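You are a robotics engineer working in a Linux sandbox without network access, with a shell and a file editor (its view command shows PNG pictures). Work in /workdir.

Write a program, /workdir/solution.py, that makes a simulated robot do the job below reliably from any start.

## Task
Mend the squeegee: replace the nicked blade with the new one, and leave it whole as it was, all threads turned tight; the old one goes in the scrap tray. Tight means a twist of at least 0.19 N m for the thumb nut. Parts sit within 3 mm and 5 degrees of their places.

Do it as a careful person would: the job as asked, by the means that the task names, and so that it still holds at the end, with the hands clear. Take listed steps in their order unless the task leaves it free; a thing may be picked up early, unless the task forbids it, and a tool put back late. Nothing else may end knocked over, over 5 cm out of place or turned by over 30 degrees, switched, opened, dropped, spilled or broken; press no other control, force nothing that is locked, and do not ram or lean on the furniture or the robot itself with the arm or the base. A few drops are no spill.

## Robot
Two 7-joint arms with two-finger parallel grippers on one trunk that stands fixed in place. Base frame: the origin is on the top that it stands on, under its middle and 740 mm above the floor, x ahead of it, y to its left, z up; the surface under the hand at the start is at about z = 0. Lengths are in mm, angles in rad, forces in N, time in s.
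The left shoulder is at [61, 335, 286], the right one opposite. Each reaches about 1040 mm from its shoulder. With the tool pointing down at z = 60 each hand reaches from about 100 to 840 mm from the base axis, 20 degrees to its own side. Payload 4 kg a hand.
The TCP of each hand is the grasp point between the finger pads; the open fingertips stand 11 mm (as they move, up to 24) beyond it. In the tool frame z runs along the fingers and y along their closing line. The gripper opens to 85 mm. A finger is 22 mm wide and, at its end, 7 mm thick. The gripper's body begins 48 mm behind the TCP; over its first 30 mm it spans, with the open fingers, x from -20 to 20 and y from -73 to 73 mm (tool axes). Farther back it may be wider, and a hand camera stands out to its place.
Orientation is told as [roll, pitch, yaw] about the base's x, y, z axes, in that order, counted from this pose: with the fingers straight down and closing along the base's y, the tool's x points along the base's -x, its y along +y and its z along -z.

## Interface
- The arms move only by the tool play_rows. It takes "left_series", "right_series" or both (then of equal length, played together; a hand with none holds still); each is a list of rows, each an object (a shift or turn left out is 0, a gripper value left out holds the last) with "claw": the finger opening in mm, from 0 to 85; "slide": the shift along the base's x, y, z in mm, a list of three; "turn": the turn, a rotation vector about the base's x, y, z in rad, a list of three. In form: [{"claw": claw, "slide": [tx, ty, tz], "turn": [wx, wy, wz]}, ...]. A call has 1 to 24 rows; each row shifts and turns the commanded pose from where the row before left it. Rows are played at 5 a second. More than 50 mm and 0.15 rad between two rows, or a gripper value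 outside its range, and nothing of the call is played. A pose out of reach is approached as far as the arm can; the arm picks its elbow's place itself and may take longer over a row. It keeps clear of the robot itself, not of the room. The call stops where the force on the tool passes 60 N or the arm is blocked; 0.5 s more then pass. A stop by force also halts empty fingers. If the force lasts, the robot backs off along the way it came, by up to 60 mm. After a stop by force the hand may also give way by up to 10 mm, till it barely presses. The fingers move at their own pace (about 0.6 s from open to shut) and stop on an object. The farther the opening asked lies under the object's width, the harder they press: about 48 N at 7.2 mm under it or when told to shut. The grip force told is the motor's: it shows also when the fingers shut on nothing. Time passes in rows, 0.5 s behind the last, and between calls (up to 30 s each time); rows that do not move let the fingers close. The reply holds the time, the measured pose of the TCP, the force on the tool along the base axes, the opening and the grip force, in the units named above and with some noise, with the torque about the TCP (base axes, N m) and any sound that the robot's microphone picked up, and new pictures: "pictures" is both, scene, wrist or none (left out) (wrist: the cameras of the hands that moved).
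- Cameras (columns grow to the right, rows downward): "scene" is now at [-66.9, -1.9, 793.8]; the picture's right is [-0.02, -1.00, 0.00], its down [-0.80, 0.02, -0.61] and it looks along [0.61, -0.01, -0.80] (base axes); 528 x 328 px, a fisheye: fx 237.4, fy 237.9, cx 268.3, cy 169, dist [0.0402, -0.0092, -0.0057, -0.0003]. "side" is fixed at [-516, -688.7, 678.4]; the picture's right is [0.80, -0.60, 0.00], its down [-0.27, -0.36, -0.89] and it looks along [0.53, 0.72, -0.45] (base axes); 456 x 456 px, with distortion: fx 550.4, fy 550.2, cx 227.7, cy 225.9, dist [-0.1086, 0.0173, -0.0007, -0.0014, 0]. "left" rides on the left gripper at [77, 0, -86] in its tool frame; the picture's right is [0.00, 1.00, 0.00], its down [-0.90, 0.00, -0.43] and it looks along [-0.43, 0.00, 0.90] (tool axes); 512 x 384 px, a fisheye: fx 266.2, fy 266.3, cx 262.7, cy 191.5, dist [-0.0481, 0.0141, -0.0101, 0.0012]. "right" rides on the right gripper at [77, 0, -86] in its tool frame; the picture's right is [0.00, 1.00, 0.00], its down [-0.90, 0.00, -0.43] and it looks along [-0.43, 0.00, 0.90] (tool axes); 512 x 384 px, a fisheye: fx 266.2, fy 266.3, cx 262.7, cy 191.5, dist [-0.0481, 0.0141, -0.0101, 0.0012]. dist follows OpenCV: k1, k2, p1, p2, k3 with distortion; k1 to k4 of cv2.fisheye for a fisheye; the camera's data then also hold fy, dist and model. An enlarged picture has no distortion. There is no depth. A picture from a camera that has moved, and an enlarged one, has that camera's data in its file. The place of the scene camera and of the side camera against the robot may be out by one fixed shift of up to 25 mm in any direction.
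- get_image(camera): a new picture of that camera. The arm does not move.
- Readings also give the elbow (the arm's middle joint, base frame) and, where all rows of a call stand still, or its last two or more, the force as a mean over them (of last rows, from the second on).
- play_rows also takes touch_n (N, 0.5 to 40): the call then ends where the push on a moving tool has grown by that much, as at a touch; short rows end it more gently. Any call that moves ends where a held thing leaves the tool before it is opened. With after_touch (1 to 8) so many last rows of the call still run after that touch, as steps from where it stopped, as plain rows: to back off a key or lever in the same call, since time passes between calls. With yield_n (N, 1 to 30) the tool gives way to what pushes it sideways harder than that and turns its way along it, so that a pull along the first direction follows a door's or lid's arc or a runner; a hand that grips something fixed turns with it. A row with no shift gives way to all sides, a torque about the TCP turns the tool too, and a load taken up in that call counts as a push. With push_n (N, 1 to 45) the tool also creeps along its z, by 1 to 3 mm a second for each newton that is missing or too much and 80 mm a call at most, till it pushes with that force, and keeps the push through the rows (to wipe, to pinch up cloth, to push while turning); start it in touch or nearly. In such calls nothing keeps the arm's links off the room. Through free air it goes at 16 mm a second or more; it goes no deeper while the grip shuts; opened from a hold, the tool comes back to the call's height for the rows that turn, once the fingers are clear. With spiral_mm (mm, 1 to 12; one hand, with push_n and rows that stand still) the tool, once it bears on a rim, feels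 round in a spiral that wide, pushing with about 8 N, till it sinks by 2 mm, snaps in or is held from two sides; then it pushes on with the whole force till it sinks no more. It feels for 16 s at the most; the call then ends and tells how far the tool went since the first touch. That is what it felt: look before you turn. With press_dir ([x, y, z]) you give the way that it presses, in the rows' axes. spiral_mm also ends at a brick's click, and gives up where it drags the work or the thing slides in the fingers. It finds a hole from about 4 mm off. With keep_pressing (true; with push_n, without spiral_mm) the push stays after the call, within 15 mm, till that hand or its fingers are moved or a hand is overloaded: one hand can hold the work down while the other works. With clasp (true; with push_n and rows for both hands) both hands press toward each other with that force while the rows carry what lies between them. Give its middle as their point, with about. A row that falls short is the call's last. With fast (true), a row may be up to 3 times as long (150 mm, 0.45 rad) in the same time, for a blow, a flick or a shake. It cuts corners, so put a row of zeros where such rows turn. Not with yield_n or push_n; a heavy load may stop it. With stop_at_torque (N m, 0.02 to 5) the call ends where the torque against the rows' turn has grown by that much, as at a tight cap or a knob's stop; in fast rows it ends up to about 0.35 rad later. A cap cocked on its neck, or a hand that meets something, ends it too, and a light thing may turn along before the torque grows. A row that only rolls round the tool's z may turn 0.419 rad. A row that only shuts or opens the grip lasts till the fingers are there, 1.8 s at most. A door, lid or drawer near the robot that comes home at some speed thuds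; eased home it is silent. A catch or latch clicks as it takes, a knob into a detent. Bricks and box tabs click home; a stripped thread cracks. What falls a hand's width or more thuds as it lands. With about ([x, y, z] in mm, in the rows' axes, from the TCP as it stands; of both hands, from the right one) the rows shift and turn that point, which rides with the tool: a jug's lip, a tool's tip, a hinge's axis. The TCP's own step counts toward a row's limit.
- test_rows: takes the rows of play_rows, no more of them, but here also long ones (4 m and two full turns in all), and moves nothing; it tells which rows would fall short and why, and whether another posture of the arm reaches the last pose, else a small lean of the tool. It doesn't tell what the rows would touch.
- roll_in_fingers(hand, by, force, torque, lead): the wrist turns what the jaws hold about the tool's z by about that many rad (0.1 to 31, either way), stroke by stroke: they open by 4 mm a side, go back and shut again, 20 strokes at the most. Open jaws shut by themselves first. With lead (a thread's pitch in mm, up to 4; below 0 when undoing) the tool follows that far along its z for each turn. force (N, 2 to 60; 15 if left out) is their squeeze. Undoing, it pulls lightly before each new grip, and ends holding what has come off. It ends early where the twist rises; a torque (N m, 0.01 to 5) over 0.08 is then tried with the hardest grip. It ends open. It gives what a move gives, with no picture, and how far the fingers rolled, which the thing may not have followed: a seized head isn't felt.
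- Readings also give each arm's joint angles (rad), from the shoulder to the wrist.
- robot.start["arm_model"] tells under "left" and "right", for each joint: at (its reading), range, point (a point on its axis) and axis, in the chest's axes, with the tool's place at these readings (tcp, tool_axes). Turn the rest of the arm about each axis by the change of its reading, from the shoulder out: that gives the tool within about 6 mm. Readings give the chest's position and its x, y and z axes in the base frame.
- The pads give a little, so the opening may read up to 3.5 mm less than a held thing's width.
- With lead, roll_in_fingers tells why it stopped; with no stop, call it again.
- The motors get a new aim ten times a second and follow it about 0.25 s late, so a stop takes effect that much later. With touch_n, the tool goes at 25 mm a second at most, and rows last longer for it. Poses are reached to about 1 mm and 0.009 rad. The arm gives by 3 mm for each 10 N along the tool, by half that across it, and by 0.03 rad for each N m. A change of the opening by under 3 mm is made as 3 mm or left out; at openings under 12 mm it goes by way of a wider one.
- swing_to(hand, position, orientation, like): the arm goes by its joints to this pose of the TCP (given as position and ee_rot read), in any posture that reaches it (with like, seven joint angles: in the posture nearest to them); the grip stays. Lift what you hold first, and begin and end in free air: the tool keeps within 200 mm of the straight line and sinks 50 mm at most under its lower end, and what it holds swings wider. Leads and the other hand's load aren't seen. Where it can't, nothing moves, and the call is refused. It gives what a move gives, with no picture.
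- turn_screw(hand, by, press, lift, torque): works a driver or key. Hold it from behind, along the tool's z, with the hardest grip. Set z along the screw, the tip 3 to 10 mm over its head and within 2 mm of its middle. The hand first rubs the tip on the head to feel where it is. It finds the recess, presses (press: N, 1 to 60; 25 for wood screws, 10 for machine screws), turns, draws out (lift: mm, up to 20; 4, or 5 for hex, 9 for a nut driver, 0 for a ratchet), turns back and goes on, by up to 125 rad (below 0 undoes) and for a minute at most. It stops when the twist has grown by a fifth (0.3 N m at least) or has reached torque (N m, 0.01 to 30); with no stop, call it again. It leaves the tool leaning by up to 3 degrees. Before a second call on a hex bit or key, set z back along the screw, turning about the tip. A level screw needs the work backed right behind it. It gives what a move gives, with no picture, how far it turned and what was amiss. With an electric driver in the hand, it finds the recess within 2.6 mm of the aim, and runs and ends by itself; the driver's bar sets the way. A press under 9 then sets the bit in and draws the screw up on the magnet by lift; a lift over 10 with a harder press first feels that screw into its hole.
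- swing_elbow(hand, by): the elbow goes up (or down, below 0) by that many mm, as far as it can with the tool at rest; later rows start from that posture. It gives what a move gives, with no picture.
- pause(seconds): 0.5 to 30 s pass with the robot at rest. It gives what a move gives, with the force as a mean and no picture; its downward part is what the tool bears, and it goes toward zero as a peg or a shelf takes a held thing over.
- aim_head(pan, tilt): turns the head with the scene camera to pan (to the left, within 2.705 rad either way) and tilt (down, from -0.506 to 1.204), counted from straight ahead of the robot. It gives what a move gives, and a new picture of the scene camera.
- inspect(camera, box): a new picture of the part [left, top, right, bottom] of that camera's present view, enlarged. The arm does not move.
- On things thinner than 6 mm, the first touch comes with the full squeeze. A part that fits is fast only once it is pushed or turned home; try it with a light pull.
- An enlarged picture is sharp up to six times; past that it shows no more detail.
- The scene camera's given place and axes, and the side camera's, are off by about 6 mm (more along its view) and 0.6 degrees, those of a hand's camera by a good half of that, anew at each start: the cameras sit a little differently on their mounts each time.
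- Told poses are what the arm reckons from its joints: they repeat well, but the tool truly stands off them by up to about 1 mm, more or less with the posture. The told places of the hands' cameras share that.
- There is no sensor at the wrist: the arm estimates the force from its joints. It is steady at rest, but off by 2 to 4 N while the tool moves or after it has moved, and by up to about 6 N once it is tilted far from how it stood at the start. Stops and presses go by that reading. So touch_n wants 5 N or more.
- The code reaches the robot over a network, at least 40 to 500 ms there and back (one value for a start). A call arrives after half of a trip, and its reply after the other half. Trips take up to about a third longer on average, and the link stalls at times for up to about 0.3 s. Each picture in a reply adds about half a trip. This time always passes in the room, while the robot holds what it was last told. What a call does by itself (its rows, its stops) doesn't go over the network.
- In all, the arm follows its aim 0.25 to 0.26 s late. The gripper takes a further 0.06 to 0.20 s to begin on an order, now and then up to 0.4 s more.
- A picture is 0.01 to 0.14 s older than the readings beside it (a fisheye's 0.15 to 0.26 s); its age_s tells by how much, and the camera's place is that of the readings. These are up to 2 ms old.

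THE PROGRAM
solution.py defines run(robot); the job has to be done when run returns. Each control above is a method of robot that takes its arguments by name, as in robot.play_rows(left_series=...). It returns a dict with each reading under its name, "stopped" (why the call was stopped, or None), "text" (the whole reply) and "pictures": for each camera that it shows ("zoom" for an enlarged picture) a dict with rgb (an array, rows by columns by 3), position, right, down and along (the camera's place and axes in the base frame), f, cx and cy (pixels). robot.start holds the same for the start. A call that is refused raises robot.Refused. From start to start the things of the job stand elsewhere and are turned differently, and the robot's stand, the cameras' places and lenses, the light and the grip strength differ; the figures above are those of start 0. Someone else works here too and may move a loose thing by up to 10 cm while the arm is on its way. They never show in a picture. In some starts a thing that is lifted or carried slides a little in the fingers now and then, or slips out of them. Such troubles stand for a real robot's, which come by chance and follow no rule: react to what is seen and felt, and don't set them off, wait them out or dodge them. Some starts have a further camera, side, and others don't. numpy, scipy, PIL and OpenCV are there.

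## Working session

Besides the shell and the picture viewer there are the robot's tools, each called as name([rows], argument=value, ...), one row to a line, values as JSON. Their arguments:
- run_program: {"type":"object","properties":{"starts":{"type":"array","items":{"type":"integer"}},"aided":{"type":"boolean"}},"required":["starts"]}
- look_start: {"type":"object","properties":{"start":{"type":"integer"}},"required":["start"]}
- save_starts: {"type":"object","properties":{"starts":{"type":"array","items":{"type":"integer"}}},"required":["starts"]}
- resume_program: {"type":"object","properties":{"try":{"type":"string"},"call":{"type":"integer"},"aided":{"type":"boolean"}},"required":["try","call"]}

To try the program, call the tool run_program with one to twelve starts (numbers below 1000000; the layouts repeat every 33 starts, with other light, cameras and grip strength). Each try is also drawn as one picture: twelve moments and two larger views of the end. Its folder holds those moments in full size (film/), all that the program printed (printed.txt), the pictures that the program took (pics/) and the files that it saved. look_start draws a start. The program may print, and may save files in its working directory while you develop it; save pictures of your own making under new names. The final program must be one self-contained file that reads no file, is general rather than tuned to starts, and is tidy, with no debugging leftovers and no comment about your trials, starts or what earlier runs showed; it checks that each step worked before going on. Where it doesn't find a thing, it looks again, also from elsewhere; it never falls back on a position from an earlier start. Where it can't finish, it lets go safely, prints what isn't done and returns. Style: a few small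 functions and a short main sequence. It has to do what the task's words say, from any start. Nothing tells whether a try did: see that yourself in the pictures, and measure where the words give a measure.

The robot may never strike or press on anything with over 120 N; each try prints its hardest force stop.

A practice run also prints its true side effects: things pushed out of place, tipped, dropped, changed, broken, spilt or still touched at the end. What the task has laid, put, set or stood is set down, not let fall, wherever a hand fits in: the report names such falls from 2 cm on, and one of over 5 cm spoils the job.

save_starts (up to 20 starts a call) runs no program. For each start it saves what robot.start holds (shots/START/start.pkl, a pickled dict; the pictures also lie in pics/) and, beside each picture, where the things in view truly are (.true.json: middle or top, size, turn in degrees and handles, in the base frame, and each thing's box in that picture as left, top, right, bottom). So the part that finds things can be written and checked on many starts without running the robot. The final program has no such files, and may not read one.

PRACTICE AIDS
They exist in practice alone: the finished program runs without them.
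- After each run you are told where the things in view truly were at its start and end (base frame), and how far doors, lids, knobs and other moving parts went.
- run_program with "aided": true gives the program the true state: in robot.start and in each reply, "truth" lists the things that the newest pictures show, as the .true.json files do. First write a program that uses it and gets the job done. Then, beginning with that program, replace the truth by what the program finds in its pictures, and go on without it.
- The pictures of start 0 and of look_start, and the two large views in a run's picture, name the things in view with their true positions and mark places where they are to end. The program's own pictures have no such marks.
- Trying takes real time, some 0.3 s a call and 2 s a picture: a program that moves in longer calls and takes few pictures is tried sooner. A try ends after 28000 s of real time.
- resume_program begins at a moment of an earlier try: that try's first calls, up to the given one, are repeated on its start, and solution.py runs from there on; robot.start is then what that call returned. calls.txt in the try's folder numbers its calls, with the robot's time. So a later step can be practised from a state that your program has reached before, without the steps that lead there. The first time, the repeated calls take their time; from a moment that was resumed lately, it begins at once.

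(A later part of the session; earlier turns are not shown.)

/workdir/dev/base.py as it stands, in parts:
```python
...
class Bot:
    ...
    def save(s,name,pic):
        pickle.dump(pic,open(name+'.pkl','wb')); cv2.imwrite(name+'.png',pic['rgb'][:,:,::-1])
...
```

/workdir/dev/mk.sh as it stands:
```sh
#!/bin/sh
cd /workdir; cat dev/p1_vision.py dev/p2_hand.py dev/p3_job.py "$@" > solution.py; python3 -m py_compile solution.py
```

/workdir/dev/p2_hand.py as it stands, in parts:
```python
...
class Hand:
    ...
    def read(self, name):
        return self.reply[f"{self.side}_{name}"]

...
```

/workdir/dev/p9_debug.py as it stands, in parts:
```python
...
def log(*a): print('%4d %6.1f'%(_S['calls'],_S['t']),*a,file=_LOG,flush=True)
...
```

run_program(starts=[240,264,265,272,273,277])

```text
start 240: the program ran to its end; ended at 1499 s after 617 calls; force stops 0; side effects: none; picture: runs/039_start240/film.png
truly, at the start (base frame, mm): squeegee handle middle [412.0, 136.0, 18.0], turned -97.0 degrees; new blade middle [180.0, 217.0, 17.0], turned -79.0 degrees; clamp bar middle [379.0, 140.0, 25.0], turned -97.0 degrees; thumb nut middle [387.0, 202.0, 36.0], turned -97.0 degrees; thumb nut middle [372.0, 79.0, 36.0], turned -97.0 degrees; nicked blade middle [366.0, 142.0, 16.0], turned -97.0 degrees; scrap top [201.0, -131.0, 4.0], turned 156.0 degrees; leaflet middle [605.0, 43.0, 133.0], turned -89.0 degrees; scrap tray middle [201.0, -131.0, 15.0], turned 156.0 degrees; blade rest middle [180.0, 217.0, 6.0], turned -79.0 degrees
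truly, at the end (base frame, mm): squeegee handle middle [415.0, 142.0, 18.0], turned -98.0 degrees; new blade middle [370.0, 148.0, 16.0], turned -98.0 degrees; clamp bar middle [382.0, 147.0, 25.0], turned -98.0 degrees; thumb nut middle [391.0, 208.0, 36.0], turned 98.0 degrees; thumb nut middle [374.0, 85.0, 36.0], turned 121.0 degrees; nicked blade middle [202.0, -132.0, 9.0], turned -25.0 degrees; scrap top [201.0, -131.0, 4.0], turned 156.0 degrees; cloud piece middle [344.0, -883.0, 12.0], turned -78.0 degrees; headland piece middle [232.0, -875.0, 12.0], turned -73.0 degrees; relief ink tin middle [620.0, -712.0, 35.0], turned -84.0 degrees; sky piece middle [330.0, -1004.0, 12.0], turned -99.0 degrees; hull piece middle [220.0, -1012.0, 12.0], turned -104.0 degrees; relief ink tin middle [640.0, -832.0, 28.0], turned -67.0 degrees
The first nut resists with 0.34 N m.
The second nut resists with 0.26 N m.

start 264: the program ran to its end; ended at 1930 s after 789 calls; force stops 0; side effects: none; picture: runs/039_start264/film.png
truly, at the start (base frame, mm): squeegee handle middle [223.0, 203.0, 18.0], turned -64.0 degrees; new blade middle [242.0, 537.0, 17.0], turned -124.0 degrees; clamp bar middle [194.0, 189.0, 25.0], turned -64.0 degrees; thumb nut middle [167.0, 245.0, 36.0], turned -64.0 degrees; thumb nut middle [221.0, 133.0, 36.0], turned -64.0 degrees; nicked blade middle [182.0, 183.0, 16.0], turned -64.0 degrees; scrap top [171.0, -88.0, 4.0], turned -77.0 degrees; leaflet middle [495.0, 228.0, 133.0], turned -83.0 degrees; blade rest middle [242.0, 537.0, 6.0], turned -124.0 degrees; scrap tray middle [171.0, -88.0, 15.0], turned -77.0 degrees
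truly, at the end (base frame, mm): squeegee handle middle [224.0, 207.0, 18.0], turned -65.0 degrees; new blade middle [182.0, 188.0, 16.0], turned -65.0 degrees; clamp bar middle [194.0, 193.0, 25.0], turned -66.0 degrees; thumb nut middle [168.0, 250.0, 36.0], turned 133.0 degrees; thumb nut middle [220.0, 137.0, 36.0], turned 156.0 degrees; nicked blade middle [171.0, -88.0, 9.0], turned -77.0 degrees; scrap top [171.0, -88.0, 4.0], turned -77.0 degrees; sky piece middle [329.0, -804.0, 12.0], turned -99.0 degrees; cloud piece middle [344.0, -683.0, 12.0], turned -78.0 degrees; headland piece middle [232.0, -675.0, 12.0], turned -73.0 degrees; hull piece middle [219.0, -812.0, 12.0], turned -104.0 degrees; blade rest middle [242.0, 537.0, 6.0], turned -124.0 degrees; relief ink tin middle [640.0, -632.0, 28.0], turned -67.0 degrees
Setback: the new blade is not in the fingers.
The first nut resists with 0.30 N m.
The second nut resists with 0.28 N m.

start 265: the program ran to its end; ended at 1507 s after 653 calls; force stops 0; side effects: none; picture: runs/039_start265/film.png
truly, at the start (base frame, mm): squeegee handle middle [304.0, 53.0, 18.0], turned -75.0 degrees; new blade middle [237.0, 302.0, 17.0], turned -74.0 degrees; clamp bar middle [272.0, 44.0, 25.0], turned -75.0 degrees; thumb nut middle [256.0, 104.0, 36.0], turned -75.0 degrees; thumb nut middle [288.0, -16.0, 36.0], turned -75.0 degrees; nicked blade middle [260.0, 41.0, 16.0], turned -75.0 degrees; scrap top [236.0, -289.0, 4.0], turned -82.0 degrees; leaflet middle [536.0, 135.0, 133.0], turned -91.0 degrees; scrap tray middle [236.0, -289.0, 15.0], turned -82.0 degrees; blade rest middle [237.0, 302.0, 6.0], turned -74.0 degrees; screen ink pot middle [570.0, -438.0, 65.0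], turned -102.0 degrees
truly, at the end (base frame, mm): squeegee handle middle [306.0, 56.0, 18.0], turned -76.0 degrees; new blade middle [262.0, 45.0, 16.0], turned -76.0 degrees; clamp bar middle [274.0, 49.0, 25.0], turned -76.0 degrees; thumb nut middle [259.0, 108.0, 36.0], turned 139.0 degrees; thumb nut middle [289.0, -12.0, 36.0], turned 136.0 degrees; nicked blade middle [235.0, -290.0, 9.0], turned -81.0 degrees; scrap top [236.0, -289.0, 4.0], turned -82.0 degrees; cloud piece middle [294.0, -833.0, 12.0], turned -78.0 degrees; headland piece middle [182.0, -825.0, 12.0], turned -73.0 degrees; relief ink tin middle [570.0, -662.0, 35.0], turned -84.0 degrees; sky piece middle [279.0, -954.0, 12.0], turned -99.0 degrees; relief ink tin middle [590.0, -782.0, 28.0], turned -67.0 degrees; hull piece middle [169.0, -962.0, 12.0], turned -104.0 degrees
The first nut resists with 0.25 N m.
The second nut resists with 0.35 N m.

start 272: the program ran to its end; ended at 1685 s after 699 calls; force stops 0; side effects: none; picture: runs/039_start272/film.png
truly, at the start (base frame, mm): squeegee handle middle [175.0, -4.0, 18.0], turned -100.0 degrees; new blade middle [288.0, 256.0, 17.0], turned -52.0 degrees; clamp bar middle [142.0, 2.0, 25.0], turned -100.0 degrees; thumb nut middle [153.0, 63.0, 36.0], turned -100.0 degrees; thumb nut middle [132.0, -59.0, 36.0], turned -100.0 degrees; nicked blade middle [130.0, 4.0, 16.0], turned -100.0 degrees; scrap top [298.0, -328.0, 4.0], turned -72.0 degrees; leaflet middle [533.0, -72.0, 133.0], turned -91.0 degrees; scrap tray middle [298.0, -328.0, 15.0], turned -72.0 degrees; blade rest middle [288.0, 256.0, 6.0], turned -52.0 degrees; screen ink pot middle [620.0, -488.0, 65.0], turned -102.0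 degrees
truly, at the end (base frame, mm): squeegee handle middle [175.0, 0.0, 18.0], turned -101.0 degrees; new blade middle [131.0, 8.0, 16.0], turned -101.0 degrees; clamp bar middle [143.0, 6.0, 25.0], turned -101.0 degrees; thumb nut middle [154.0, 67.0, 36.0], turned 110.0 degrees; thumb nut middle [131.0, -55.0, 36.0], turned 112.0 degrees; nicked blade middle [298.0, -329.0, 9.0], turned -72.0 degrees; scrap top [298.0, -328.0, 4.0], turned -72.0 degrees; cloud piece middle [344.0, -883.0, 12.0], turned -78.0 degrees; headland piece middle [232.0, -875.0, 12.0], turned -73.0 degrees; relief ink tin middle [620.0, -712.0, 35.0], turned -84.0 degrees; sky piece middle [330.0, -1004.0, 12.0], turned -99.0 degrees; hull piece middle [220.0, -1012.0, 12.0], turned -104.0 degrees; relief ink tin middle [640.0, -832.0, 28.0], turned -67.0 degrees
Setback: the clamp bar is not in the fingers.
Setback: something is in the fingers' way at the clamp bar.
The first nut resists with 0.34 N m.
The second nut resists with 0.33 N m.

start 273: the program ran to its end; ended at 1412 s after 574 calls; force stops 0; side effects: none; picture: runs/039_start273/film.png
truly, at the start (base frame, mm): squeegee handle middle [412.0, 136.0, 18.0], turned -97.0 degrees; new blade middle [180.0, 216.0, 17.0], turned -79.0 degrees; clamp bar middle [379.0, 140.0, 25.0], turned -97.0 degrees; thumb nut middle [387.0, 202.0, 36.0], turned -97.0 degrees; thumb nut middle [372.0, 78.0, 36.0], turned -97.0 degrees; nicked blade middle [366.0, 142.0, 16.0], turned -97.0 degrees; scrap top [201.0, -132.0, 4.0], turned 156.0 degrees; leaflet middle [605.0, 43.0, 133.0], turned -89.0 degrees; scrap tray middle [201.0, -132.0, 15.0], turned 156.0 degrees; blade rest middle [180.0,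 216.0, 6.0], turned -79.0 degrees
truly, at the end (base frame, mm): squeegee handle middle [414.0, 141.0, 18.0], turned -98.0 degrees; new blade middle [369.0, 148.0, 16.0], turned -98.0 degrees; clamp bar middle [382.0, 145.0, 25.0], turned -99.0 degrees; thumb nut middle [390.0, 207.0, 36.0], turned 100.0 degrees; thumb nut middle [373.0, 84.0, 36.0], turned 126.0 degrees; nicked blade middle [200.0, -131.0, 9.0], turned -24.0 degrees; scrap top [201.0, -132.0, 4.0], turned 156.0 degrees; cloud piece middle [344.0, -883.0, 12.0], turned -78.0 degrees; headland piece middle [232.0, -875.0, 12.0], turned -73.0 degrees; relief ink tin middle [620.0, -712.0, 35.0], turned -84.0 degrees; sky piece middle [329.0, -1004.0, 12.0], turned -99.0 degrees; relief ink tin middle [640.0, -832.0, 28.0], turned -67.0 degrees; hull piece middle [219.0, -1012.0, 12.0], turned -104.0 degrees
The first nut resists with 0.25 N m.
The second nut resists with 0.27 N m.

start 277: the program ran to its end; ended at 1842 s after 868 calls; force stops 0; side effects: none; picture: runs/039_start277/film.png
truly, at the start (base frame, mm): squeegee handle middle [265.0, 9.0, 18.0], turned -101.0 degrees; new blade middle [188.0, 299.0, 17.0], turned -91.0 degrees; clamp bar middle [233.0, 16.0, 25.0], turned -102.0 degrees; thumb nut middle [245.0, 76.0, 36.0], turned -101.0 degrees; thumb nut middle [220.0, -45.0, 36.0], turned -101.0 degrees; nicked blade middle [220.0, 18.0, 16.0], turned -101.0 degrees; scrap top [369.0, -345.0, 4.0], turned -93.0 degrees; leaflet middle [577.0, 9.0, 133.0], turned -85.0 degrees; scrap tray middle [369.0, -345.0, 15.0], turned -93.0 degrees; screen ink pot middle [620.0, -488.0, 65.0], turned -102.0 degrees; blade rest middle [188.0, 299.0, 6.0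], turned -91.0 degrees
truly, at the end (base frame, mm): squeegee handle middle [274.0, 4.0, 18.0], turned -98.0 degrees; new blade middle [228.0, 10.0, 16.0], turned -98.0 degrees; clamp bar middle [241.0, 8.0, 25.0], turned -98.0 degrees; thumb nut middle [250.0, 70.0, 36.0], turned 110.0 degrees; thumb nut middle [233.0, -53.0, 36.0], turned 103.0 degrees; nicked blade middle [368.0, -346.0, 9.0], turned -93.0 degrees; scrap top [369.0, -345.0, 4.0], turned -93.0 degrees; cloud piece middle [344.0, -883.0, 12.0], turned -78.0 degrees; headland piece middle [232.0, -875.0, 12.0], turned -73.0 degrees; relief ink tin middle [620.0, -712.0, 35.0], turned -84.0 degrees; sky piece middle [329.0, -1004.0, 12.0], turned -99.0 degrees; relief ink tin middle [640.0, -832.0, 28.0], turned -67.0 degrees; hull piece middle [219.0, -1012.0, 12.0], turned -104.0 degrees
Setback: the nicked blade is not in the fingers.
Setback: the nicked blade is not where it should be.
Setback: the new blade is not in the fingers.
The first nut resists with 0.28 N m.
The second nut resists with 0.30 N m.
```

```bash
cd /workdir/runs; cat > ../dev/last.py <<'E'
import sys,re,numpy as np
for d in sys.argv[1:]:
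    L=open(d+'/log.txt').read().split('\n'); on=False; s=d[4:]+': '
    for l in L:
        if '>> land_on_stud' in l: on=True; s+=' | '
        if '>> release' in l or '>> recover' in l: on=False
        if not on: continue
        m=re.search(r'lower \w+ \[(.*)\] -> ([\d.\-]+)',l)
        if m: s+='L'+m[2]+' '
        m=re.search(r'fit (v\d+) \[(.*?)\] -> \(\[(.*?)\],([\d.]+)',l)
        if m:
            a,b=np.array(m[2].split(),float),np.array(m[3].split(),float); s+='%s d%.2f a%s '%(m[1],np.linalg.norm((a-b)[:3]),m[4])
    print(s)
E
python3 ../dev/last.py 039_*; cat ../dev/tq.py; python3 ../dev/tq.py 039_*
```

```text
start240:  | L0.82 L-0.10 v081 d0.32 a0.73  | L-0.29 L0.20 v094 d0.57 a0.84 
start264:  | L-0.11 L0.40 v086 d0.10 a0.90  | L0.45 L0.30 v099 d0.32 a0.74 
start265:  | L-0.11 L0.00 v089 d0.41 a0.70  | L0.48 L0.10 v102 d0.81 a0.65 
start272:  | L0.01 L0.40 v098 d0.20 a0.80  | L0.36 L-0.00 v111 d0.41 a0.69 
start273:  | L0.41 L0.20 v076 d0.50 a0.85  | L-0.65 L0.20 v089 d0.50 a0.84 
start277:  | L-0.09 L0.30 v137 d0.64 a0.95  | L0.08 L0.00 v150 d0.22 a0.88 
import sys,re
for d in sys.argv[1:]:
    out=d[4:]; a=None
    for l in open(d+'/log.txt'):
        m=re.search(r"\. [lr] (\d+) (\{.*?\})? \[(.*?)\] .* Tz (\S+) gap",l)
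        if m and m[1]=='4' and m[2] and 'push' in m[2]: a=float(m[4])
        elif m and a is not None: out+=' %d'%round(100*(a-float(m[4]))); a=None
        if 'twist_tight' in l: out+=' |%s|'%l.split()[0]
    print(out)
start240 22 -3 4 16 15 -13 -7 7 11 2 12 3 4 -7 17 -9 17 36 50 |491| 4 -20 -11 -2 -2 8 10 -5 -2 3 34 40 |599|
start264 -3 1 -9 -7 -6 -11 -15 -13 5 1 22 33 34 |613| 13 -7 -11 -5 6 -19 -3 -6 -4 -2 -14 2 1 -5 11 34 19 31 |770|
start265 0 -3 2 11 2 7 2 11 2 4 -3 2 0 2 30 44 |519| -1 -6 13 -7 -5 7 2 2 0 -5 1 7 27 34 44 |635|
start272 20 14 1 5 0 5 10 11 -5 2 -5 7 9 5 3 1 12 43 48 |559| -6 -1 -3 2 -9 -10 -7 -1 0 3 -2 -1 -9 5 27 22 49 |681|
start273 -6 11 7 -27 -7 11 -11 -6 1 -15 14 20 33 21 |458| 23 -7 -21 -3 -4 14 13 35 33 |556|
start277 4 3 -1 -1 4 4 -2 -6 -7 21 44 19 |734| 8 3 -4 -1 5 3 2 -3 -4 3 3 13 10 31 49 |850|
```

```bash
cd /workdir; dev/mk.sh; wc -l solution.py; awk 'length>118' solution.py | wc -l; grep -n "open(\|pickle\|truth\|INJECT" solution.py; python3 -m pyflakes solution.py 2>&1 | head; md5sum solution.py
```

```text
980 solution.py
0
python3.13: No module named pyflakes
2e05731c22c191147f95d456703d408d  solution.py
```

run_program(starts=[278,279,280,281,282,283,284,285,286,287,294,295])

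```text
start 278: the program ran to its end; ended at 1703 s after 745 calls; force stops 0; side effects: none; picture: runs/040_start278/film.png
truly, at the start (base frame, mm): squeegee handle middle [239.0, 215.0, 18.0], turned -99.0 degrees; new blade middle [198.0, 501.0, 17.0], turned -117.0 degrees; clamp bar middle [206.0, 220.0, 25.0], turned -99.0 degrees; thumb nut middle [216.0, 281.0, 36.0], turned -99.0 degrees; thumb nut middle [197.0, 158.0, 36.0], turned -99.0 degrees; nicked blade middle [194.0, 222.0, 16.0], turned -99.0 degrees; scrap top [185.0, -90.0, 4.0], turned -81.0 degrees; leaflet middle [477.0, 146.0, 133.0], turned -76.0 degrees; scrap tray middle [185.0, -90.0, 15.0], turned -81.0 degrees; blade rest middle [198.0, 501.0, 6.0], turned -117.0 degrees
truly, at the end (base frame, mm): squeegee handle middle [240.0, 219.0, 18.0], turned -100.0 degrees; new blade middle [195.0, 227.0, 16.0], turned -100.0 degrees; clamp bar middle [207.0, 225.0, 25.0], turned -100.0 degrees; thumb nut middle [218.0, 286.0, 36.0], turned 114.0 degrees; thumb nut middle [197.0, 164.0, 36.0], turned 127.0 degrees; nicked blade middle [185.0, -90.0, 9.0], turned -81.0 degrees; scrap top [185.0, -90.0, 4.0], turned -81.0 degrees; sky piece middle [329.0, -804.0, 12.0], turned -99.0 degrees; cloud piece middle [344.0, -683.0, 12.0], turned -78.0 degrees; headland piece middle [232.0, -675.0, 12.0], turned -73.0 degrees; hull piece middle [219.0, -812.0, 12.0], turned -104.0 degrees; blade rest middle [198.0, 501.0, 6.0], turned -117.0 degrees; relief ink tin middle [640.0, -632.0, 28.0], turned -67.0 degrees
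Setback: the nicked blade is not in the fingers.
The first nut resists with 0.27 N m.
The second nut resists with 0.43 N m.

start 279: the program ran to its end; ended at 1475 s after 575 calls; force stops 0; side effects: none; picture: runs/040_start279/film.png
truly, at the start (base frame, mm): squeegee handle middle [257.0, 28.0, 18.0], turned -132.0 degrees; new blade middle [254.0, 340.0, 17.0], turned -101.0 degrees; clamp bar middle [233.0, 50.0, 25.0], turned -132.0 degrees; thumb nut middle [274.0, 96.0, 36.0], turned -132.0 degrees; thumb nut middle [192.0, 3.0, 36.0], turned -132.0 degrees; nicked blade middle [223.0, 58.0, 16.0], turned -132.0 degrees; scrap top [235.0, -283.0, 4.0], turned -111.0 degrees; leaflet middle [573.0, 25.0, 133.0], turned -83.0 degrees; blade rest middle [254.0, 340.0, 6.0], turned -101.0 degrees; scrap tray middle [235.0, -283.0, 15.0], turned -111.0 degrees
truly, at the end (base frame, mm): squeegee handle middle [256.0, 33.0, 18.0], turned -134.0 degrees; new blade middle [223.0, 65.0, 16.0], turned -134.0 degrees; clamp bar middle [232.0, 56.0, 25.0], turned -134.0 degrees; thumb nut middle [275.0, 101.0, 36.0], turned 74.0 degrees; thumb nut middle [189.0, 11.0, 36.0], turned 78.0 degrees; nicked blade middle [235.0, -282.0, 9.0], turned -110.0 degrees; scrap top [235.0, -283.0, 4.0], turned -111.0 degrees; cloud piece middle [344.0, -883.0, 12.0], turned -78.0 degrees; headland piece middle [232.0, -875.0, 12.0], turned -73.0 degrees; relief ink tin middle [620.0, -712.0, 35.0], turned -84.0 degrees; sky piece middle [329.0, -1004.0, 12.0], turned -99.0 degrees; hull piece middle [219.0, -1012.0, 12.0], turned -104.0 degrees; relief ink tin middle [640.0, -832.0, 28.0], turned -67.0 degrees
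The first nut resists with 0.26 N m.
The second nut resists with 0.37 N m.

start 280: the program ran to its end; ended at 2356 s after 1072 calls; force stops 0; side effects: none; picture: runs/040_start280/film.png
truly, at the start (base frame, mm): squeegee handle middle [301.0, 48.0, 18.0], turned -17.0 degrees; new blade middle [307.0, 305.0, 17.0], turned -100.0 degrees; clamp bar middle [291.0, 16.0, 25.0], turned -17.0 degrees; thumb nut middle [232.0, 35.0, 36.0], turned -17.0 degrees; thumb nut middle [351.0, -2.0, 36.0], turned -17.0 degrees; nicked blade middle [288.0, 4.0, 16.0], turned -17.0 degrees; scrap top [301.0, -349.0, 4.0], turned -112.0 degrees; leaflet middle [544.0, -46.0, 133.0], turned -93.0 degrees; blade rest middle [307.0, 305.0, 6.0], turned -100.0 degrees; scrap tray middle [301.0, -349.0, 15.0], turned -112.0 degrees; screen ink pot middle [620.0, -488.0, 65.0], turned -102.0 degrees
truly, at the end (base frame, mm): squeegee handle middle [304.0, 51.0, 18.0], turned -16.0 degrees; new blade middle [293.0, 7.0, 16.0], turned -16.0 degrees; clamp bar middle [295.0, 20.0, 25.0], turned -16.0 degrees; thumb nut middle [236.0, 36.0, 36.0], turned -169.0 degrees; thumb nut middle [355.0, 2.0, 36.0], turned -4.0 degrees; nicked blade middle [302.0, -350.0, 9.0], turned 67.0 degrees; scrap top [302.0, -349.0, 4.0], turned -113.0 degrees; cloud piece middle [344.0, -883.0, 12.0], turned -78.0 degrees; headland piece middle [232.0, -875.0, 12.0], turned -73.0 degrees; relief ink tin middle [620.0, -712.0, 35.0], turned -84.0 degrees; sky piece middle [330.0, -1004.0, 12.0], turned -99.0 degrees; hull piece middle [220.0, -1012.0, 12.0], turned -104.0 degrees; relief ink tin middle [640.0, -832.0, 28.0], turned -67.0 degrees
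Setback: the nicked blade is not in the fingers.
Setback: something is in the fingers' way at the first nut.
The first nut resists with -0.01 N m.
The first nut resists with 0.04 N m.
The first nut resists with 0.29 N m.
The second nut resists with 0.35 N m.

start 281: the program ran to its end; ended at 1553 s after 644 calls; force stops 0; side effects: none; picture: runs/040_start281/film.png
truly, at the start (base frame, mm): squeegee handle middle [327.0, -128.0, 18.0], turned -138.0 degrees; new blade middle [147.0, 161.0, 17.0], turned -87.0 degrees; clamp bar middle [305.0, -103.0, 25.0], turned -138.0 degrees; thumb nut middle [351.0, -62.0, 36.0], turned -138.0 degrees; thumb nut middle [258.0, -145.0, 36.0], turned -138.0 degrees; nicked blade middle [296.0, -94.0, 16.0], turned -138.0 degrees; scrap top [345.0, -411.0, 4.0], turned -100.0 degrees; leaflet middle [580.0, -83.0, 133.0], turned -89.0 degrees; scrap tray middle [345.0, -411.0, 15.0], turned -100.0 degrees; screen ink pot middle [620.0, -588.0, 65.0], turned -102.0 degrees
truly, at the end (base frame, mm): squeegee handle middle [331.0, -130.0, 18.0], turned -139.0 degrees; new blade middle [301.0, -95.0, 16.0], turned -138.0 degrees; clamp bar middle [309.0, -104.0, 25.0], turned -139.0 degrees; thumb nut middle [356.0, -64.0, 36.0], turned 76.0 degrees; thumb nut middle [263.0, -146.0, 36.0], turned 67.0 degrees; nicked blade middle [346.0, -412.0, 9.0], turned -100.0 degrees; scrap top [345.0, -411.0, 4.0], turned -100.0 degrees; cloud piece middle [344.0, -983.0, 12.0], turned -78.0 degrees; screen ink pot middle [620.0, -588.0, 65.0], turned -102.0 degrees; relief ink tin middle [620.0, -812.0, 35.0], turned -84.0 degrees; headland piece middle [233.0, -975.0, 12.0], turned -73.0 degrees
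The first nut resists with 0.27 N m.
The second nut resists with 0.28 N m.

start 282: the program ran to its end; ended at 1633 s after 673 calls; force stops 0; side effects: none; picture: runs/040_start282/film.png
truly, at the start (base frame, mm): squeegee handle middle [380.0, 36.0, 18.0], turned -98.0 degrees; new blade middle [385.0, 289.0, 17.0], turned -89.0 degrees; clamp bar middle [348.0, 41.0, 25.0], turned -99.0 degrees; thumb nut middle [357.0, 102.0, 36.0], turned -98.0 degrees; thumb nut middle [339.0, -20.0, 36.0], turned -98.0 degrees; nicked blade middle [335.0, 43.0, 16.0], turned -98.0 degrees; scrap top [274.0, -258.0, 4.0], turned -95.0 degrees; blade rest middle [385.0, 289.0, 6.0], turned -89.0 degrees; leaflet middle [579.0, -10.0, 133.0], turned -89.0 degrees; scrap tray middle [274.0, -258.0, 15.0], turned -95.0 degrees
truly, at the end (base frame, mm): squeegee handle middle [381.0, 37.0, 18.0], turned -98.0 degrees; new blade middle [335.0, 43.0, 16.0], turned -98.0 degrees; clamp bar middle [349.0, 41.0, 25.0], turned -98.0 degrees; thumb nut middle [357.0, 103.0, 36.0], turned 94.0 degrees; thumb nut middle [340.0, -20.0, 36.0], turned 46.0 degrees; nicked blade middle [274.0, -259.0, 9.0], turned -95.0 degrees; scrap top [274.0, -258.0, 4.0], turned -95.0 degrees; cloud piece middle [344.0, -883.0, 12.0], turned -78.0 degrees; headland piece middle [232.0, -875.0, 12.0], turned -73.0 degrees; relief ink tin middle [620.0, -712.0, 35.0], turned -84.0 degrees; sky piece middle [329.0, -1004.0, 12.0], turned -99.0 degrees; relief ink tin middle [640.0, -832.0, 28.0], turned -67.0 degrees; hull piece middle [219.0, -1012.0, 12.0], turned -104.0 degrees
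Setback: something is in the fingers' way at the clamp bar.
The first nut resists with 0.31 N m.
The second nut resists with 0.32 N m.

start 283: the program ran to its end; ended at 1601 s after 619 calls; force stops 0; side effects: none; picture: runs/040_start283/film.png
truly, at the start (base frame, mm): squeegee handle middle [340.0, -62.0, 18.0], turned -64.0 degrees; new blade middle [141.0, 154.0, 17.0], turned -90.0 degrees; clamp bar middle [310.0, -76.0, 25.0], turned -64.0 degrees; thumb nut middle [284.0, -20.0, 36.0], turned -64.0 degrees; thumb nut middle [337.0, -132.0, 36.0], turned -64.0 degrees; nicked blade middle [298.0, -82.0, 16.0], turned -64.0 degrees; scrap top [291.0, -426.0, 4.0], turned -89.0 degrees; leaflet middle [598.0, -91.0, 133.0], turned -89.0 degrees; scrap tray middle [291.0, -426.0, 15.0], turned -89.0 degrees; screen ink pot middle [620.0, -588.0, 65.0], turned -102.0 degrees
truly, at the end (base frame, mm): squeegee handle middle [342.0, -61.0, 18.0], turned -65.0 degrees; new blade middle [300.0, -80.0, 16.0], turned -65.0 degrees; clamp bar middle [312.0, -75.0, 25.0], turned -65.0 degrees; thumb nut middle [286.0, -18.0, 36.0], turned 143.0 degrees; thumb nut middle [338.0, -131.0, 36.0], turned 134.0 degrees; nicked blade middle [290.0, -425.0, 9.0], turned -89.0 degrees; scrap top [291.0, -426.0, 4.0], turned -89.0 degrees; cloud piece middle [344.0, -983.0, 12.0], turned -78.0 degrees; relief ink tin middle [620.0, -812.0, 35.0], turned -84.0 degrees; screen ink pot middle [620.0, -588.0, 65.0], turned -102.0 degrees; headland piece middle [233.0, -975.0, 12.0], turned -73.0 degrees
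The first nut resists with 0.29 N m.
The second nut resists with 0.29 N m.

start 284: the program ran to its end; ended at 1530 s after 652 calls; force stops 0; side effects: none; picture: runs/040_start284/film.png
truly, at the start (base frame, mm): squeegee handle middle [219.0, -26.0, 18.0], turned -92.0 degrees; new blade middle [164.0, 259.0, 17.0], turned -82.0 degrees; clamp bar middle [186.0, -25.0, 25.0], turned -92.0 degrees; thumb nut middle [189.0, 37.0, 36.0], turned -92.0 degrees; thumb nut middle [184.0, -87.0, 36.0], turned -92.0 degrees; nicked blade middle [173.0, -25.0, 16.0], turned -92.0 degrees; scrap top [324.0, -377.0, 4.0], turned -101.0 degrees; leaflet middle [480.0, 21.0, 133.0], turned -85.0 degrees; scrap tray middle [324.0, -377.0, 15.0], turned -101.0 degrees; screen ink pot middle [620.0, -538.0, 65.0], turned -102.0 degrees; blade rest middle [164.0, 259.0, 6.0], turned -82.0 degrees
truly, at the end (base frame, mm): squeegee handle middle [218.0, -23.0, 18.0], turned -93.0 degrees; new blade middle [173.0, -20.0, 16.0], turned -93.0 degrees; clamp bar middle [186.0, -21.0, 25.0], turned -93.0 degrees; thumb nut middle [189.0, 41.0, 36.0], turned 117.0 degrees; thumb nut middle [183.0, -83.0, 36.0], turned 121.0 degrees; nicked blade middle [323.0, -377.0, 9.0], turned -101.0 degrees; scrap top [324.0, -377.0, 4.0], turned -101.0 degrees; cloud piece middle [344.0, -933.0, 12.0], turned -78.0 degrees; headland piece middle [233.0, -925.0, 12.0], turned -73.0 degrees; relief ink tin middle [620.0, -762.0, 35.0], turned -84.0 degrees; screen ink pot middle [620.0, -538.0, 65.0], turned -102.0 degrees
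Setback: the new blade is not in the fingers.
The first nut resists with 0.25 N m.
The second nut resists with 0.29 N m.

start 285: the program ran to its end; ended at 1600 s after 704 calls; force stops 0; side effects: none; picture: runs/040_start285/film.png
truly, at the start (base frame, mm): squeegee handle middle [262.0, 74.0, 18.0], turned -47.0 degrees; new blade middle [293.0, 331.0, 17.0], turned -105.0 degrees; clamp bar middle [238.0, 51.0, 25.0], turned -47.0 degrees; thumb nut middle [195.0, 96.0, 36.0], turned -47.0 degrees; thumb nut middle [280.0, 6.0, 36.0], turned -47.0 degrees; nicked blade middle [228.0, 42.0, 16.0], turned -47.0 degrees; scrap top [325.0, -298.0, 4.0], turned -97.0 degrees; leaflet middle [512.0, 8.0, 133.0], turned -90.0 degrees; blade rest middle [293.0, 331.0, 6.0], turned -105.0 degrees; scrap tray middle [325.0, -298.0, 15.0], turned -97.0 degrees
truly, at the end (base frame, mm): squeegee handle middle [258.0, 76.0, 18.0], turned -47.0 degrees; new blade middle [224.0, 45.0, 16.0], turned -47.0 degrees; clamp bar middle [234.0, 54.0, 25.0], turned -47.0 degrees; thumb nut middle [192.0, 100.0, 36.0], turned 168.0 degrees; thumb nut middle [276.0, 8.0, 36.0], turned 173.0 degrees; nicked blade middle [323.0, -301.0, 9.0], turned -97.0 degrees; scrap top [325.0, -300.0, 4.0], turned -97.0 degrees; cloud piece middle [294.0, -833.0, 12.0], turned -78.0 degrees; headland piece middle [182.0, -825.0, 12.0], turned -73.0 degrees; relief ink tin middle [570.0, -662.0, 35.0], turned -84.0 degrees; sky piece middle [279.0, -954.0, 12.0], turned -99.0 degrees; relief ink tin middle [590.0, -782.0, 28.0], turned -67.0 degrees; hull piece middle [169.0, -962.0, 12.0], turned -104.0 degrees
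Setback: the new blade is not in the fingers.
Setback: something is in the fingers' way at the clamp bar.
The first nut resists with 0.25 N m.
The second nut resists with 0.34 N m.

start 286: the program ran to its end; ended at 1437 s after 590 calls; force stops 0; side effects: none; picture: runs/040_start286/film.png
truly, at the start (base frame, mm): squeegee handle middle [277.0, -27.0, 18.0], turned -125.0 degrees; new blade middle [250.0, 292.0, 17.0], turned -90.0 degrees; clamp bar middle [250.0, -8.0, 25.0], turned -125.0 degrees; thumb nut middle [285.0, 43.0, 36.0], turned -125.0 degrees; thumb nut middle [214.0, -59.0, 36.0], turned -125.0 degrees; nicked blade middle [239.0, 0.0, 16.0], turned -125.0 degrees; scrap top [246.0, -350.0, 4.0], turned -71.0 degrees; leaflet middle [539.0, -58.0, 133.0], turned -88.0 degrees; blade rest middle [250.0, 292.0, 6.0], turned -90.0 degrees; screen ink pot middle [620.0, -488.0, 65.0], turned -102.0 degrees; scrap tray middle [246.0, -350.0, 15.0], turned -71.0 degrees
truly, at the end (base frame, mm): squeegee handle middle [279.0, -22.0, 18.0], turned -125.0 degrees; new blade middle [242.0, 4.0, 16.0], turned -125.0 degrees; clamp bar middle [253.0, -3.0, 25.0], turned -126.0 degrees; thumb nut middle [288.0, 47.0, 36.0], turned 71.0 degrees; thumb nut middle [217.0, -54.0, 36.0], turned 69.0 degrees; nicked blade middle [246.0, -349.0, 9.0], turned -71.0 degrees; scrap top [246.0, -350.0, 4.0], turned -71.0 degrees; cloud piece middle [344.0, -883.0, 12.0], turned -78.0 degrees; headland piece middle [232.0, -875.0, 12.0], turned -73.0 degrees; relief ink tin middle [620.0, -712.0, 35.0], turned -84.0 degrees; sky piece middle [330.0, -1004.0, 12.0], turned -99.0 degrees; hull piece middle [220.0, -1012.0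, 12.0], turned -104.0 degrees; relief ink tin middle [640.0, -832.0, 28.0], turned -67.0 degrees
The first nut resists with 0.30 N m.
The second nut resists with 0.27 N m.

start 287: the program ran to its end; ended at 1640 s after 732 calls; force stops 0; side effects: none; picture: runs/040_start287/film.png
truly, at the start (base frame, mm): squeegee handle middle [349.0, 26.0, 18.0], turned -61.0 degrees; new blade middle [309.0, 327.0, 17.0], turned -57.0 degrees; clamp bar middle [320.0, 9.0, 25.0], turned -61.0 degrees; thumb nut middle [289.0, 63.0, 36.0], turned -61.0 degrees; thumb nut middle [350.0, -45.0, 36.0], turned -61.0 degrees; nicked blade middle [308.0, 3.0, 16.0], turned -61.0 degrees; scrap top [303.0, -344.0, 4.0], turned -90.0 degrees; leaflet middle [571.0, -6.0, 133.0], turned -88.0 degrees; blade rest middle [309.0, 327.0, 6.0], turned -57.0 degrees; scrap tray middle [303.0, -344.0, 15.0], turned -90.0 degrees; screen ink pot middle [620.0, -488.0, 65.0], turned -102.0 degrees
truly, at the end (base frame, mm): squeegee handle middle [349.0, 25.0, 18.0], turned -61.0 degrees; new blade middle [308.0, 3.0, 16.0], turned -61.0 degrees; clamp bar middle [320.0, 9.0, 25.0], turned -61.0 degrees; thumb nut middle [290.0, 63.0, 36.0], turned 144.0 degrees; thumb nut middle [350.0, -45.0, 36.0], turned 138.0 degrees; nicked blade middle [303.0, -344.0, 9.0], turned -90.0 degrees; scrap top [303.0, -344.0, 4.0], turned -90.0 degrees; cloud piece middle [344.0, -883.0, 12.0], turned -78.0 degrees; headland piece middle [232.0, -875.0, 12.0], turned -73.0 degrees; relief ink tin middle [620.0, -712.0, 35.0], turned -84.0 degrees; sky piece middle [330.0, -1004.0, 12.0], turned -99.0 degrees; hull piece middle [220.0, -1012.0, 12.0], turned -104.0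 degrees; relief ink tin middle [640.0, -832.0, 28.0], turned -67.0 degrees
Setback: something is in the fingers' way at the clamp bar.
The first nut resists with 0.27 N m.
The second nut resists with 0.32 N m.

start 294: the program ran to its end; ended at 1453 s after 573 calls; force stops 0; side effects: none; picture: runs/040_start294/film.png
truly, at the start (base frame, mm): squeegee handle middle [323.0, 52.0, 18.0], turned -147.0 degrees; new blade middle [164.0, 321.0, 17.0], turned -92.0 degrees; clamp bar middle [305.0, 80.0, 25.0], turned -147.0 degrees; thumb nut middle [357.0, 114.0, 36.0], turned -147.0 degrees; thumb nut middle [253.0, 46.0, 36.0], turned -147.0 degrees; nicked blade middle [298.0, 91.0, 16.0], turned -147.0 degrees; scrap top [345.0, -233.0, 4.0], turned -114.0 degrees; leaflet middle [593.0, 76.0, 133.0], turned -92.0 degrees; scrap tray middle [345.0, -233.0, 15.0], turned -114.0 degrees; blade rest middle [164.0, 321.0, 6.0], turned -92.0 degrees; screen ink pot middle [620.0, -388.0, 65.0], turned -102.0 degrees
truly, at the end (base frame, mm): squeegee handle middle [322.0, 58.0, 18.0], turned -148.0 degrees; new blade middle [298.0, 97.0, 16.0], turned -148.0 degrees; clamp bar middle [305.0, 86.0, 25.0], turned -148.0 degrees; thumb nut middle [357.0, 119.0, 36.0], turned 73.0 degrees; thumb nut middle [253.0, 53.0, 36.0], turned 63.0 degrees; nicked blade middle [343.0, -231.0, 9.0], turned -114.0 degrees; scrap top [345.0, -233.0, 4.0], turned -114.0 degrees; cloud piece middle [344.0, -783.0, 12.0], turned -78.0 degrees; headland piece middle [232.0, -775.0, 12.0], turned -73.0 degrees; sky piece middle [330.0, -904.0, 12.0], turned -99.0 degrees; hull piece middle [220.0, -912.0, 12.0], turned -104.0 degrees; relief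 ink tin middle [620.0, -612.0, 35.0], turned -84.0 degrees; relief ink tin middle [640.0, -732.0, 28.0], turned -67.0 degrees
The first nut resists with 0.24 N m.
The second nut resists with 0.31 N m.

start 295: the program ran to its end; ended at 1735 s after 731 calls; force stops 0; side effects: none; picture: runs/040_start295/film.png
truly, at the start (base frame, mm): squeegee handle middle [156.0, 56.0, 18.0], turned -103.0 degrees; new blade middle [281.0, 394.0, 17.0], turned -66.0 degrees; clamp bar middle [124.0, 64.0, 25.0], turned -103.0 degrees; thumb nut middle [138.0, 124.0, 36.0], turned -103.0 degrees; thumb nut middle [110.0, 3.0, 36.0], turned -103.0 degrees; nicked blade middle [111.0, 67.0, 16.0], turned -103.0 degrees; scrap top [273.0, -231.0, 4.0], turned -102.0 degrees; leaflet middle [521.0, -16.0, 133.0], turned -93.0 degrees; blade rest middle [281.0, 394.0, 6.0], turned -66.0 degrees; scrap tray middle [273.0, -231.0, 15.0], turned -102.0 degrees
truly, at the end (base frame, mm): squeegee handle middle [156.0, 60.0, 18.0], turned -104.0 degrees; new blade middle [112.0, 71.0, 16.0], turned -104.0 degrees; clamp bar middle [124.0, 68.0, 25.0], turned -104.0 degrees; thumb nut middle [139.0, 128.0, 36.0], turned 115.0 degrees; thumb nut middle [109.0, 8.0, 36.0], turned 109.0 degrees; nicked blade middle [286.0, -232.0, 9.0], turned -100.0 degrees; scrap top [274.0, -231.0, 4.0], turned -102.0 degrees; cloud piece middle [294.0, -833.0, 12.0], turned -78.0 degrees; headland piece middle [182.0, -825.0, 12.0], turned -73.0 degrees; relief ink tin middle [570.0, -662.0, 35.0], turned -84.0 degrees; sky piece middle [280.0, -954.0, 12.0], turned -99.0 degrees; relief ink tin middle [590.0, -782.0, 28.0], turned -67.0 degrees; hull piece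 middle [170.0, -962.0, 12.0], turned -104.0 degrees
Setback: the nicked blade is not in the fingers.
Setback: the new blade is not where it should be.
Setback: the clamp bar is not in the fingers.
The first nut resists with 0.31 N m.
The second nut resists with 0.26 N m.
```

```bash
cd /workdir/runs; head -c 900 040_start280/calls.txt; echo; sed -n '600,604p' 040_start282/calls.txt | cut -c1-500; ls 040_start280/pics | wc -l; cat ../dev/tw.py | head -30; cat ../dev/rel.py | head -20
```

```text
1 1.6 s play_rows
2 7.2 s play_rows
3 8.7 s play_rows
4 10.3 s play_rows
5 12.8 s play_rows
6 14.2 s play_rows
7 19.6 s play_rows
8 21.8 s play_rows
9 23.3 s play_rows
10 25.0 s play_rows
11 26.8 s play_rows
12 28.5 s aim_head
13 38.5 s play_rows
14 40.9 s play_rows
15 42.5 s play_rows
16 44.4 s play_rows
17 45.7 s pause
18 46.0 s get_image
19 48.7 s play_rows
20 50.0 s pause
21 50.3 s get_image
22 55.3 s play_rows
23 56.7 s pause
24 57.0 s get_image
25 60.2 s play_rows
26 61.5 s pause
27 61.8 s get_image
28 65.2 s play_rows
29 66.5 s pause
30 66.8 s get_image
31 69.8 s play_rows
32 71.1 s pause
33 71.5 s get_image
34 76.2 s play_rows
35 79.6 s play_rows
36 82.2 s play_rows
37 84.0 s play_rows
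38 86.2 s play_rows
39 89.0 s play_rows
40 90.8 s play_rows
41 92.7 s play_rows
42 94.7 s play_rows
43 96.0 s pause
44 96.3 s get_image
45 98.9 s play_rows
46 100.2 s pause
47 100.5 s get_image
48 
600 1496.5 s play_rows
601 1498.2 s play_rows
602 1500.8 s play_rows
603 1502.1 s play_rows
604 1503.8 s play_rows
280
import sys,re
L=open(sys.argv[1]+'/log.txt').read().split('\n'); a,b=int(sys.argv[2]),int(sys.argv[3]); on=False; out=''
for l in L:
    if not l or not a<=int(l.split()[0])<=b: continue
    if re.search('>> (run_nut|tighten)|twist_tight|TROUBLE',l): out+='\n'+' '.join(l.split())[:70]+'\n  '
    m=re.search(r"\. [lr] (\d+) (\{.*?\})? \[(.*?)\] \[.*?\] F \[(.*?)\] Tz (\S+) gap (\S+) (\S+)",l)
    if m and m[2] and 'push' in m[2]: out+=' | %s z%s F%s T%s'%('tw' if m[1]=='3' else 'run',m[3].split()[-1],m[4].split()[-1],m[5])+(' g'+m[7] if m[1]=='3' and not on else ''); on=True; nxt=m[1]=='3'
    elif m and m[1]=='3' and on and nxt: out+='/'+m[5]; nxt=False
    if 'TRUE' in l:
        for t in re.finditer(r'(thumb nut|handle) (-?\d+),(-?\d+),(\d+) y(-?\d+)',l):
            if int(t[4])>15: out+=' %s%s'%('n'+t[4]+':' if 'nut' in t[1] else 'H',t[5])
print(out)
import sys,glob,pickle,numpy as np
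for d in sys.argv[1:]:
    out={'first nut':[],'second nut':[]}
    for f in sorted(glob.glob(d+'/m*.pkl')):
        m=pickle.load(open(f,'rb'))
        if 'nut' not in m['part'] or m['result'][0]<0.6 or m['result'][1][2,3]<20: continue
        T=m['truth']; H=[t for t in T if t['name'] in('squeegee handle','clamp bar')]
        n=min((t for t in T if t['name']=='thumb nut'),key=lambda t:np.linalg.norm(t['centre']-m['result'][1][:3,3]))
        out[m['part']].append('%d@%d(%.1f)'%((n['yaw']-H[0]['yaw'])%360 if H else -1,n['centre'][2],m['result'][1][2,3]-29))
    print(d[4:],' | '.join(' '.join(v) for v in out.values()))
```

View /workdir/runs/040_start280/film.png

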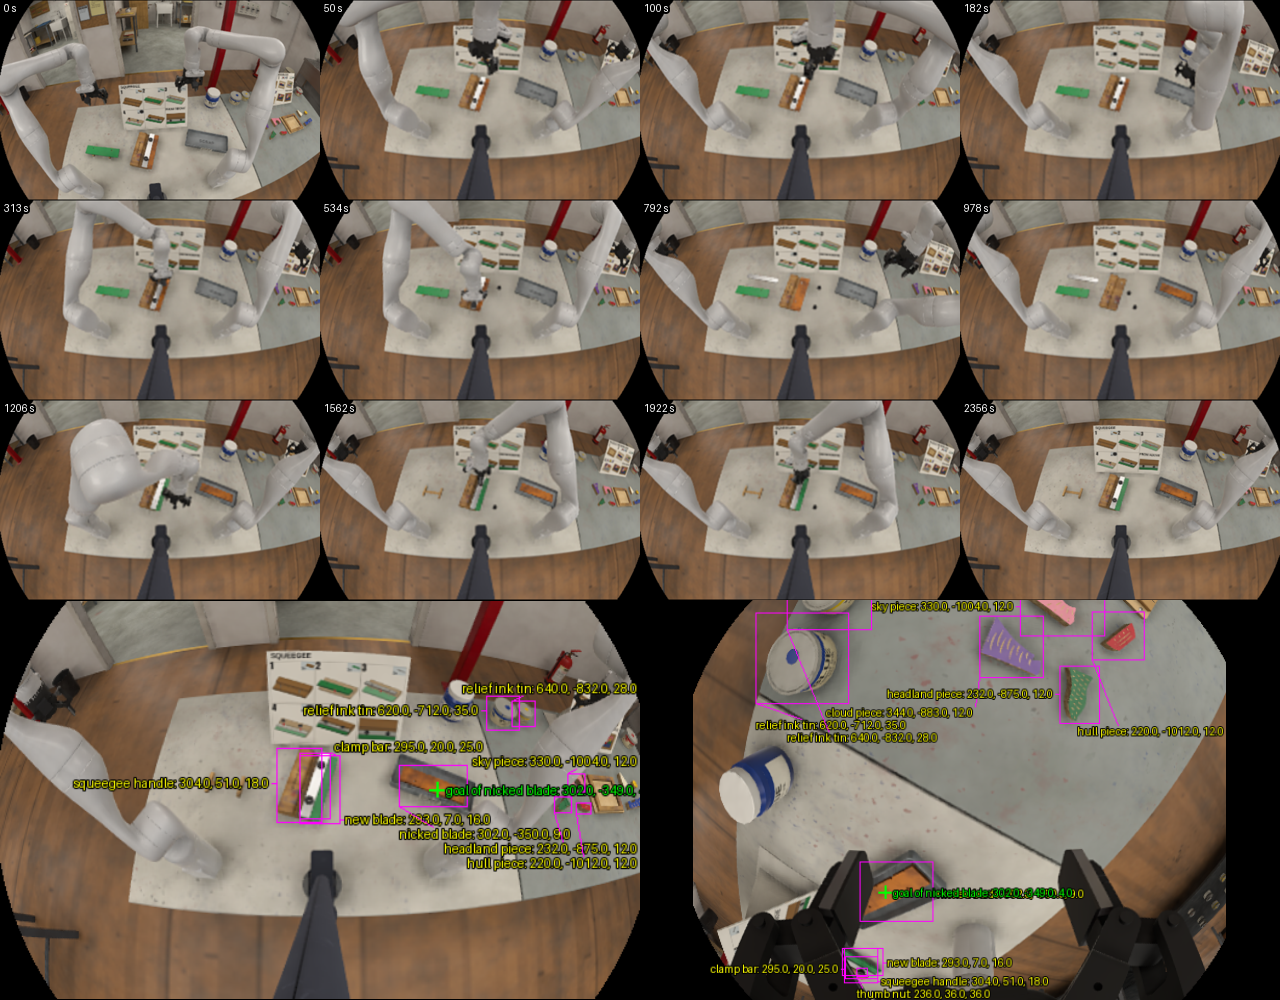

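```bash
cd /workdir/runs; python3 - <<'E'
import glob,json,numpy as np
from PIL import Image,ImageDraw
calls=[l.split() for l in open('040_start280/calls.txt')]
ic=[(c[0],c[1]) for c in calls if c[3] in('get_image','aim_head')]
fs=sorted((f for f in glob.glob('040_start280/pics/*.png')),key=lambda f:int(f.split('/')[-1].split('_')[0]))
fs=[f for f in fs if not f.split('/')[-1].startswith('000')]
print(len(ic),len(fs))
n=42
W=Image.new('RGB',(7*220,6*200))
for i,(f,c) in enumerate(zip(fs[-n:],ic[-n:])):
    im=Image.open(f).crop((130,60,394,300)).resize((220,200)); ImageDraw.Draw(im).text((2,2),'%s %s %s'%(*c,f.split('/')[-1][:-4]),fill='red'); W.paste(im,(i%7*220,i//7*200))
W.save('/tmp/a.png')
E
```

```text
136 136
```

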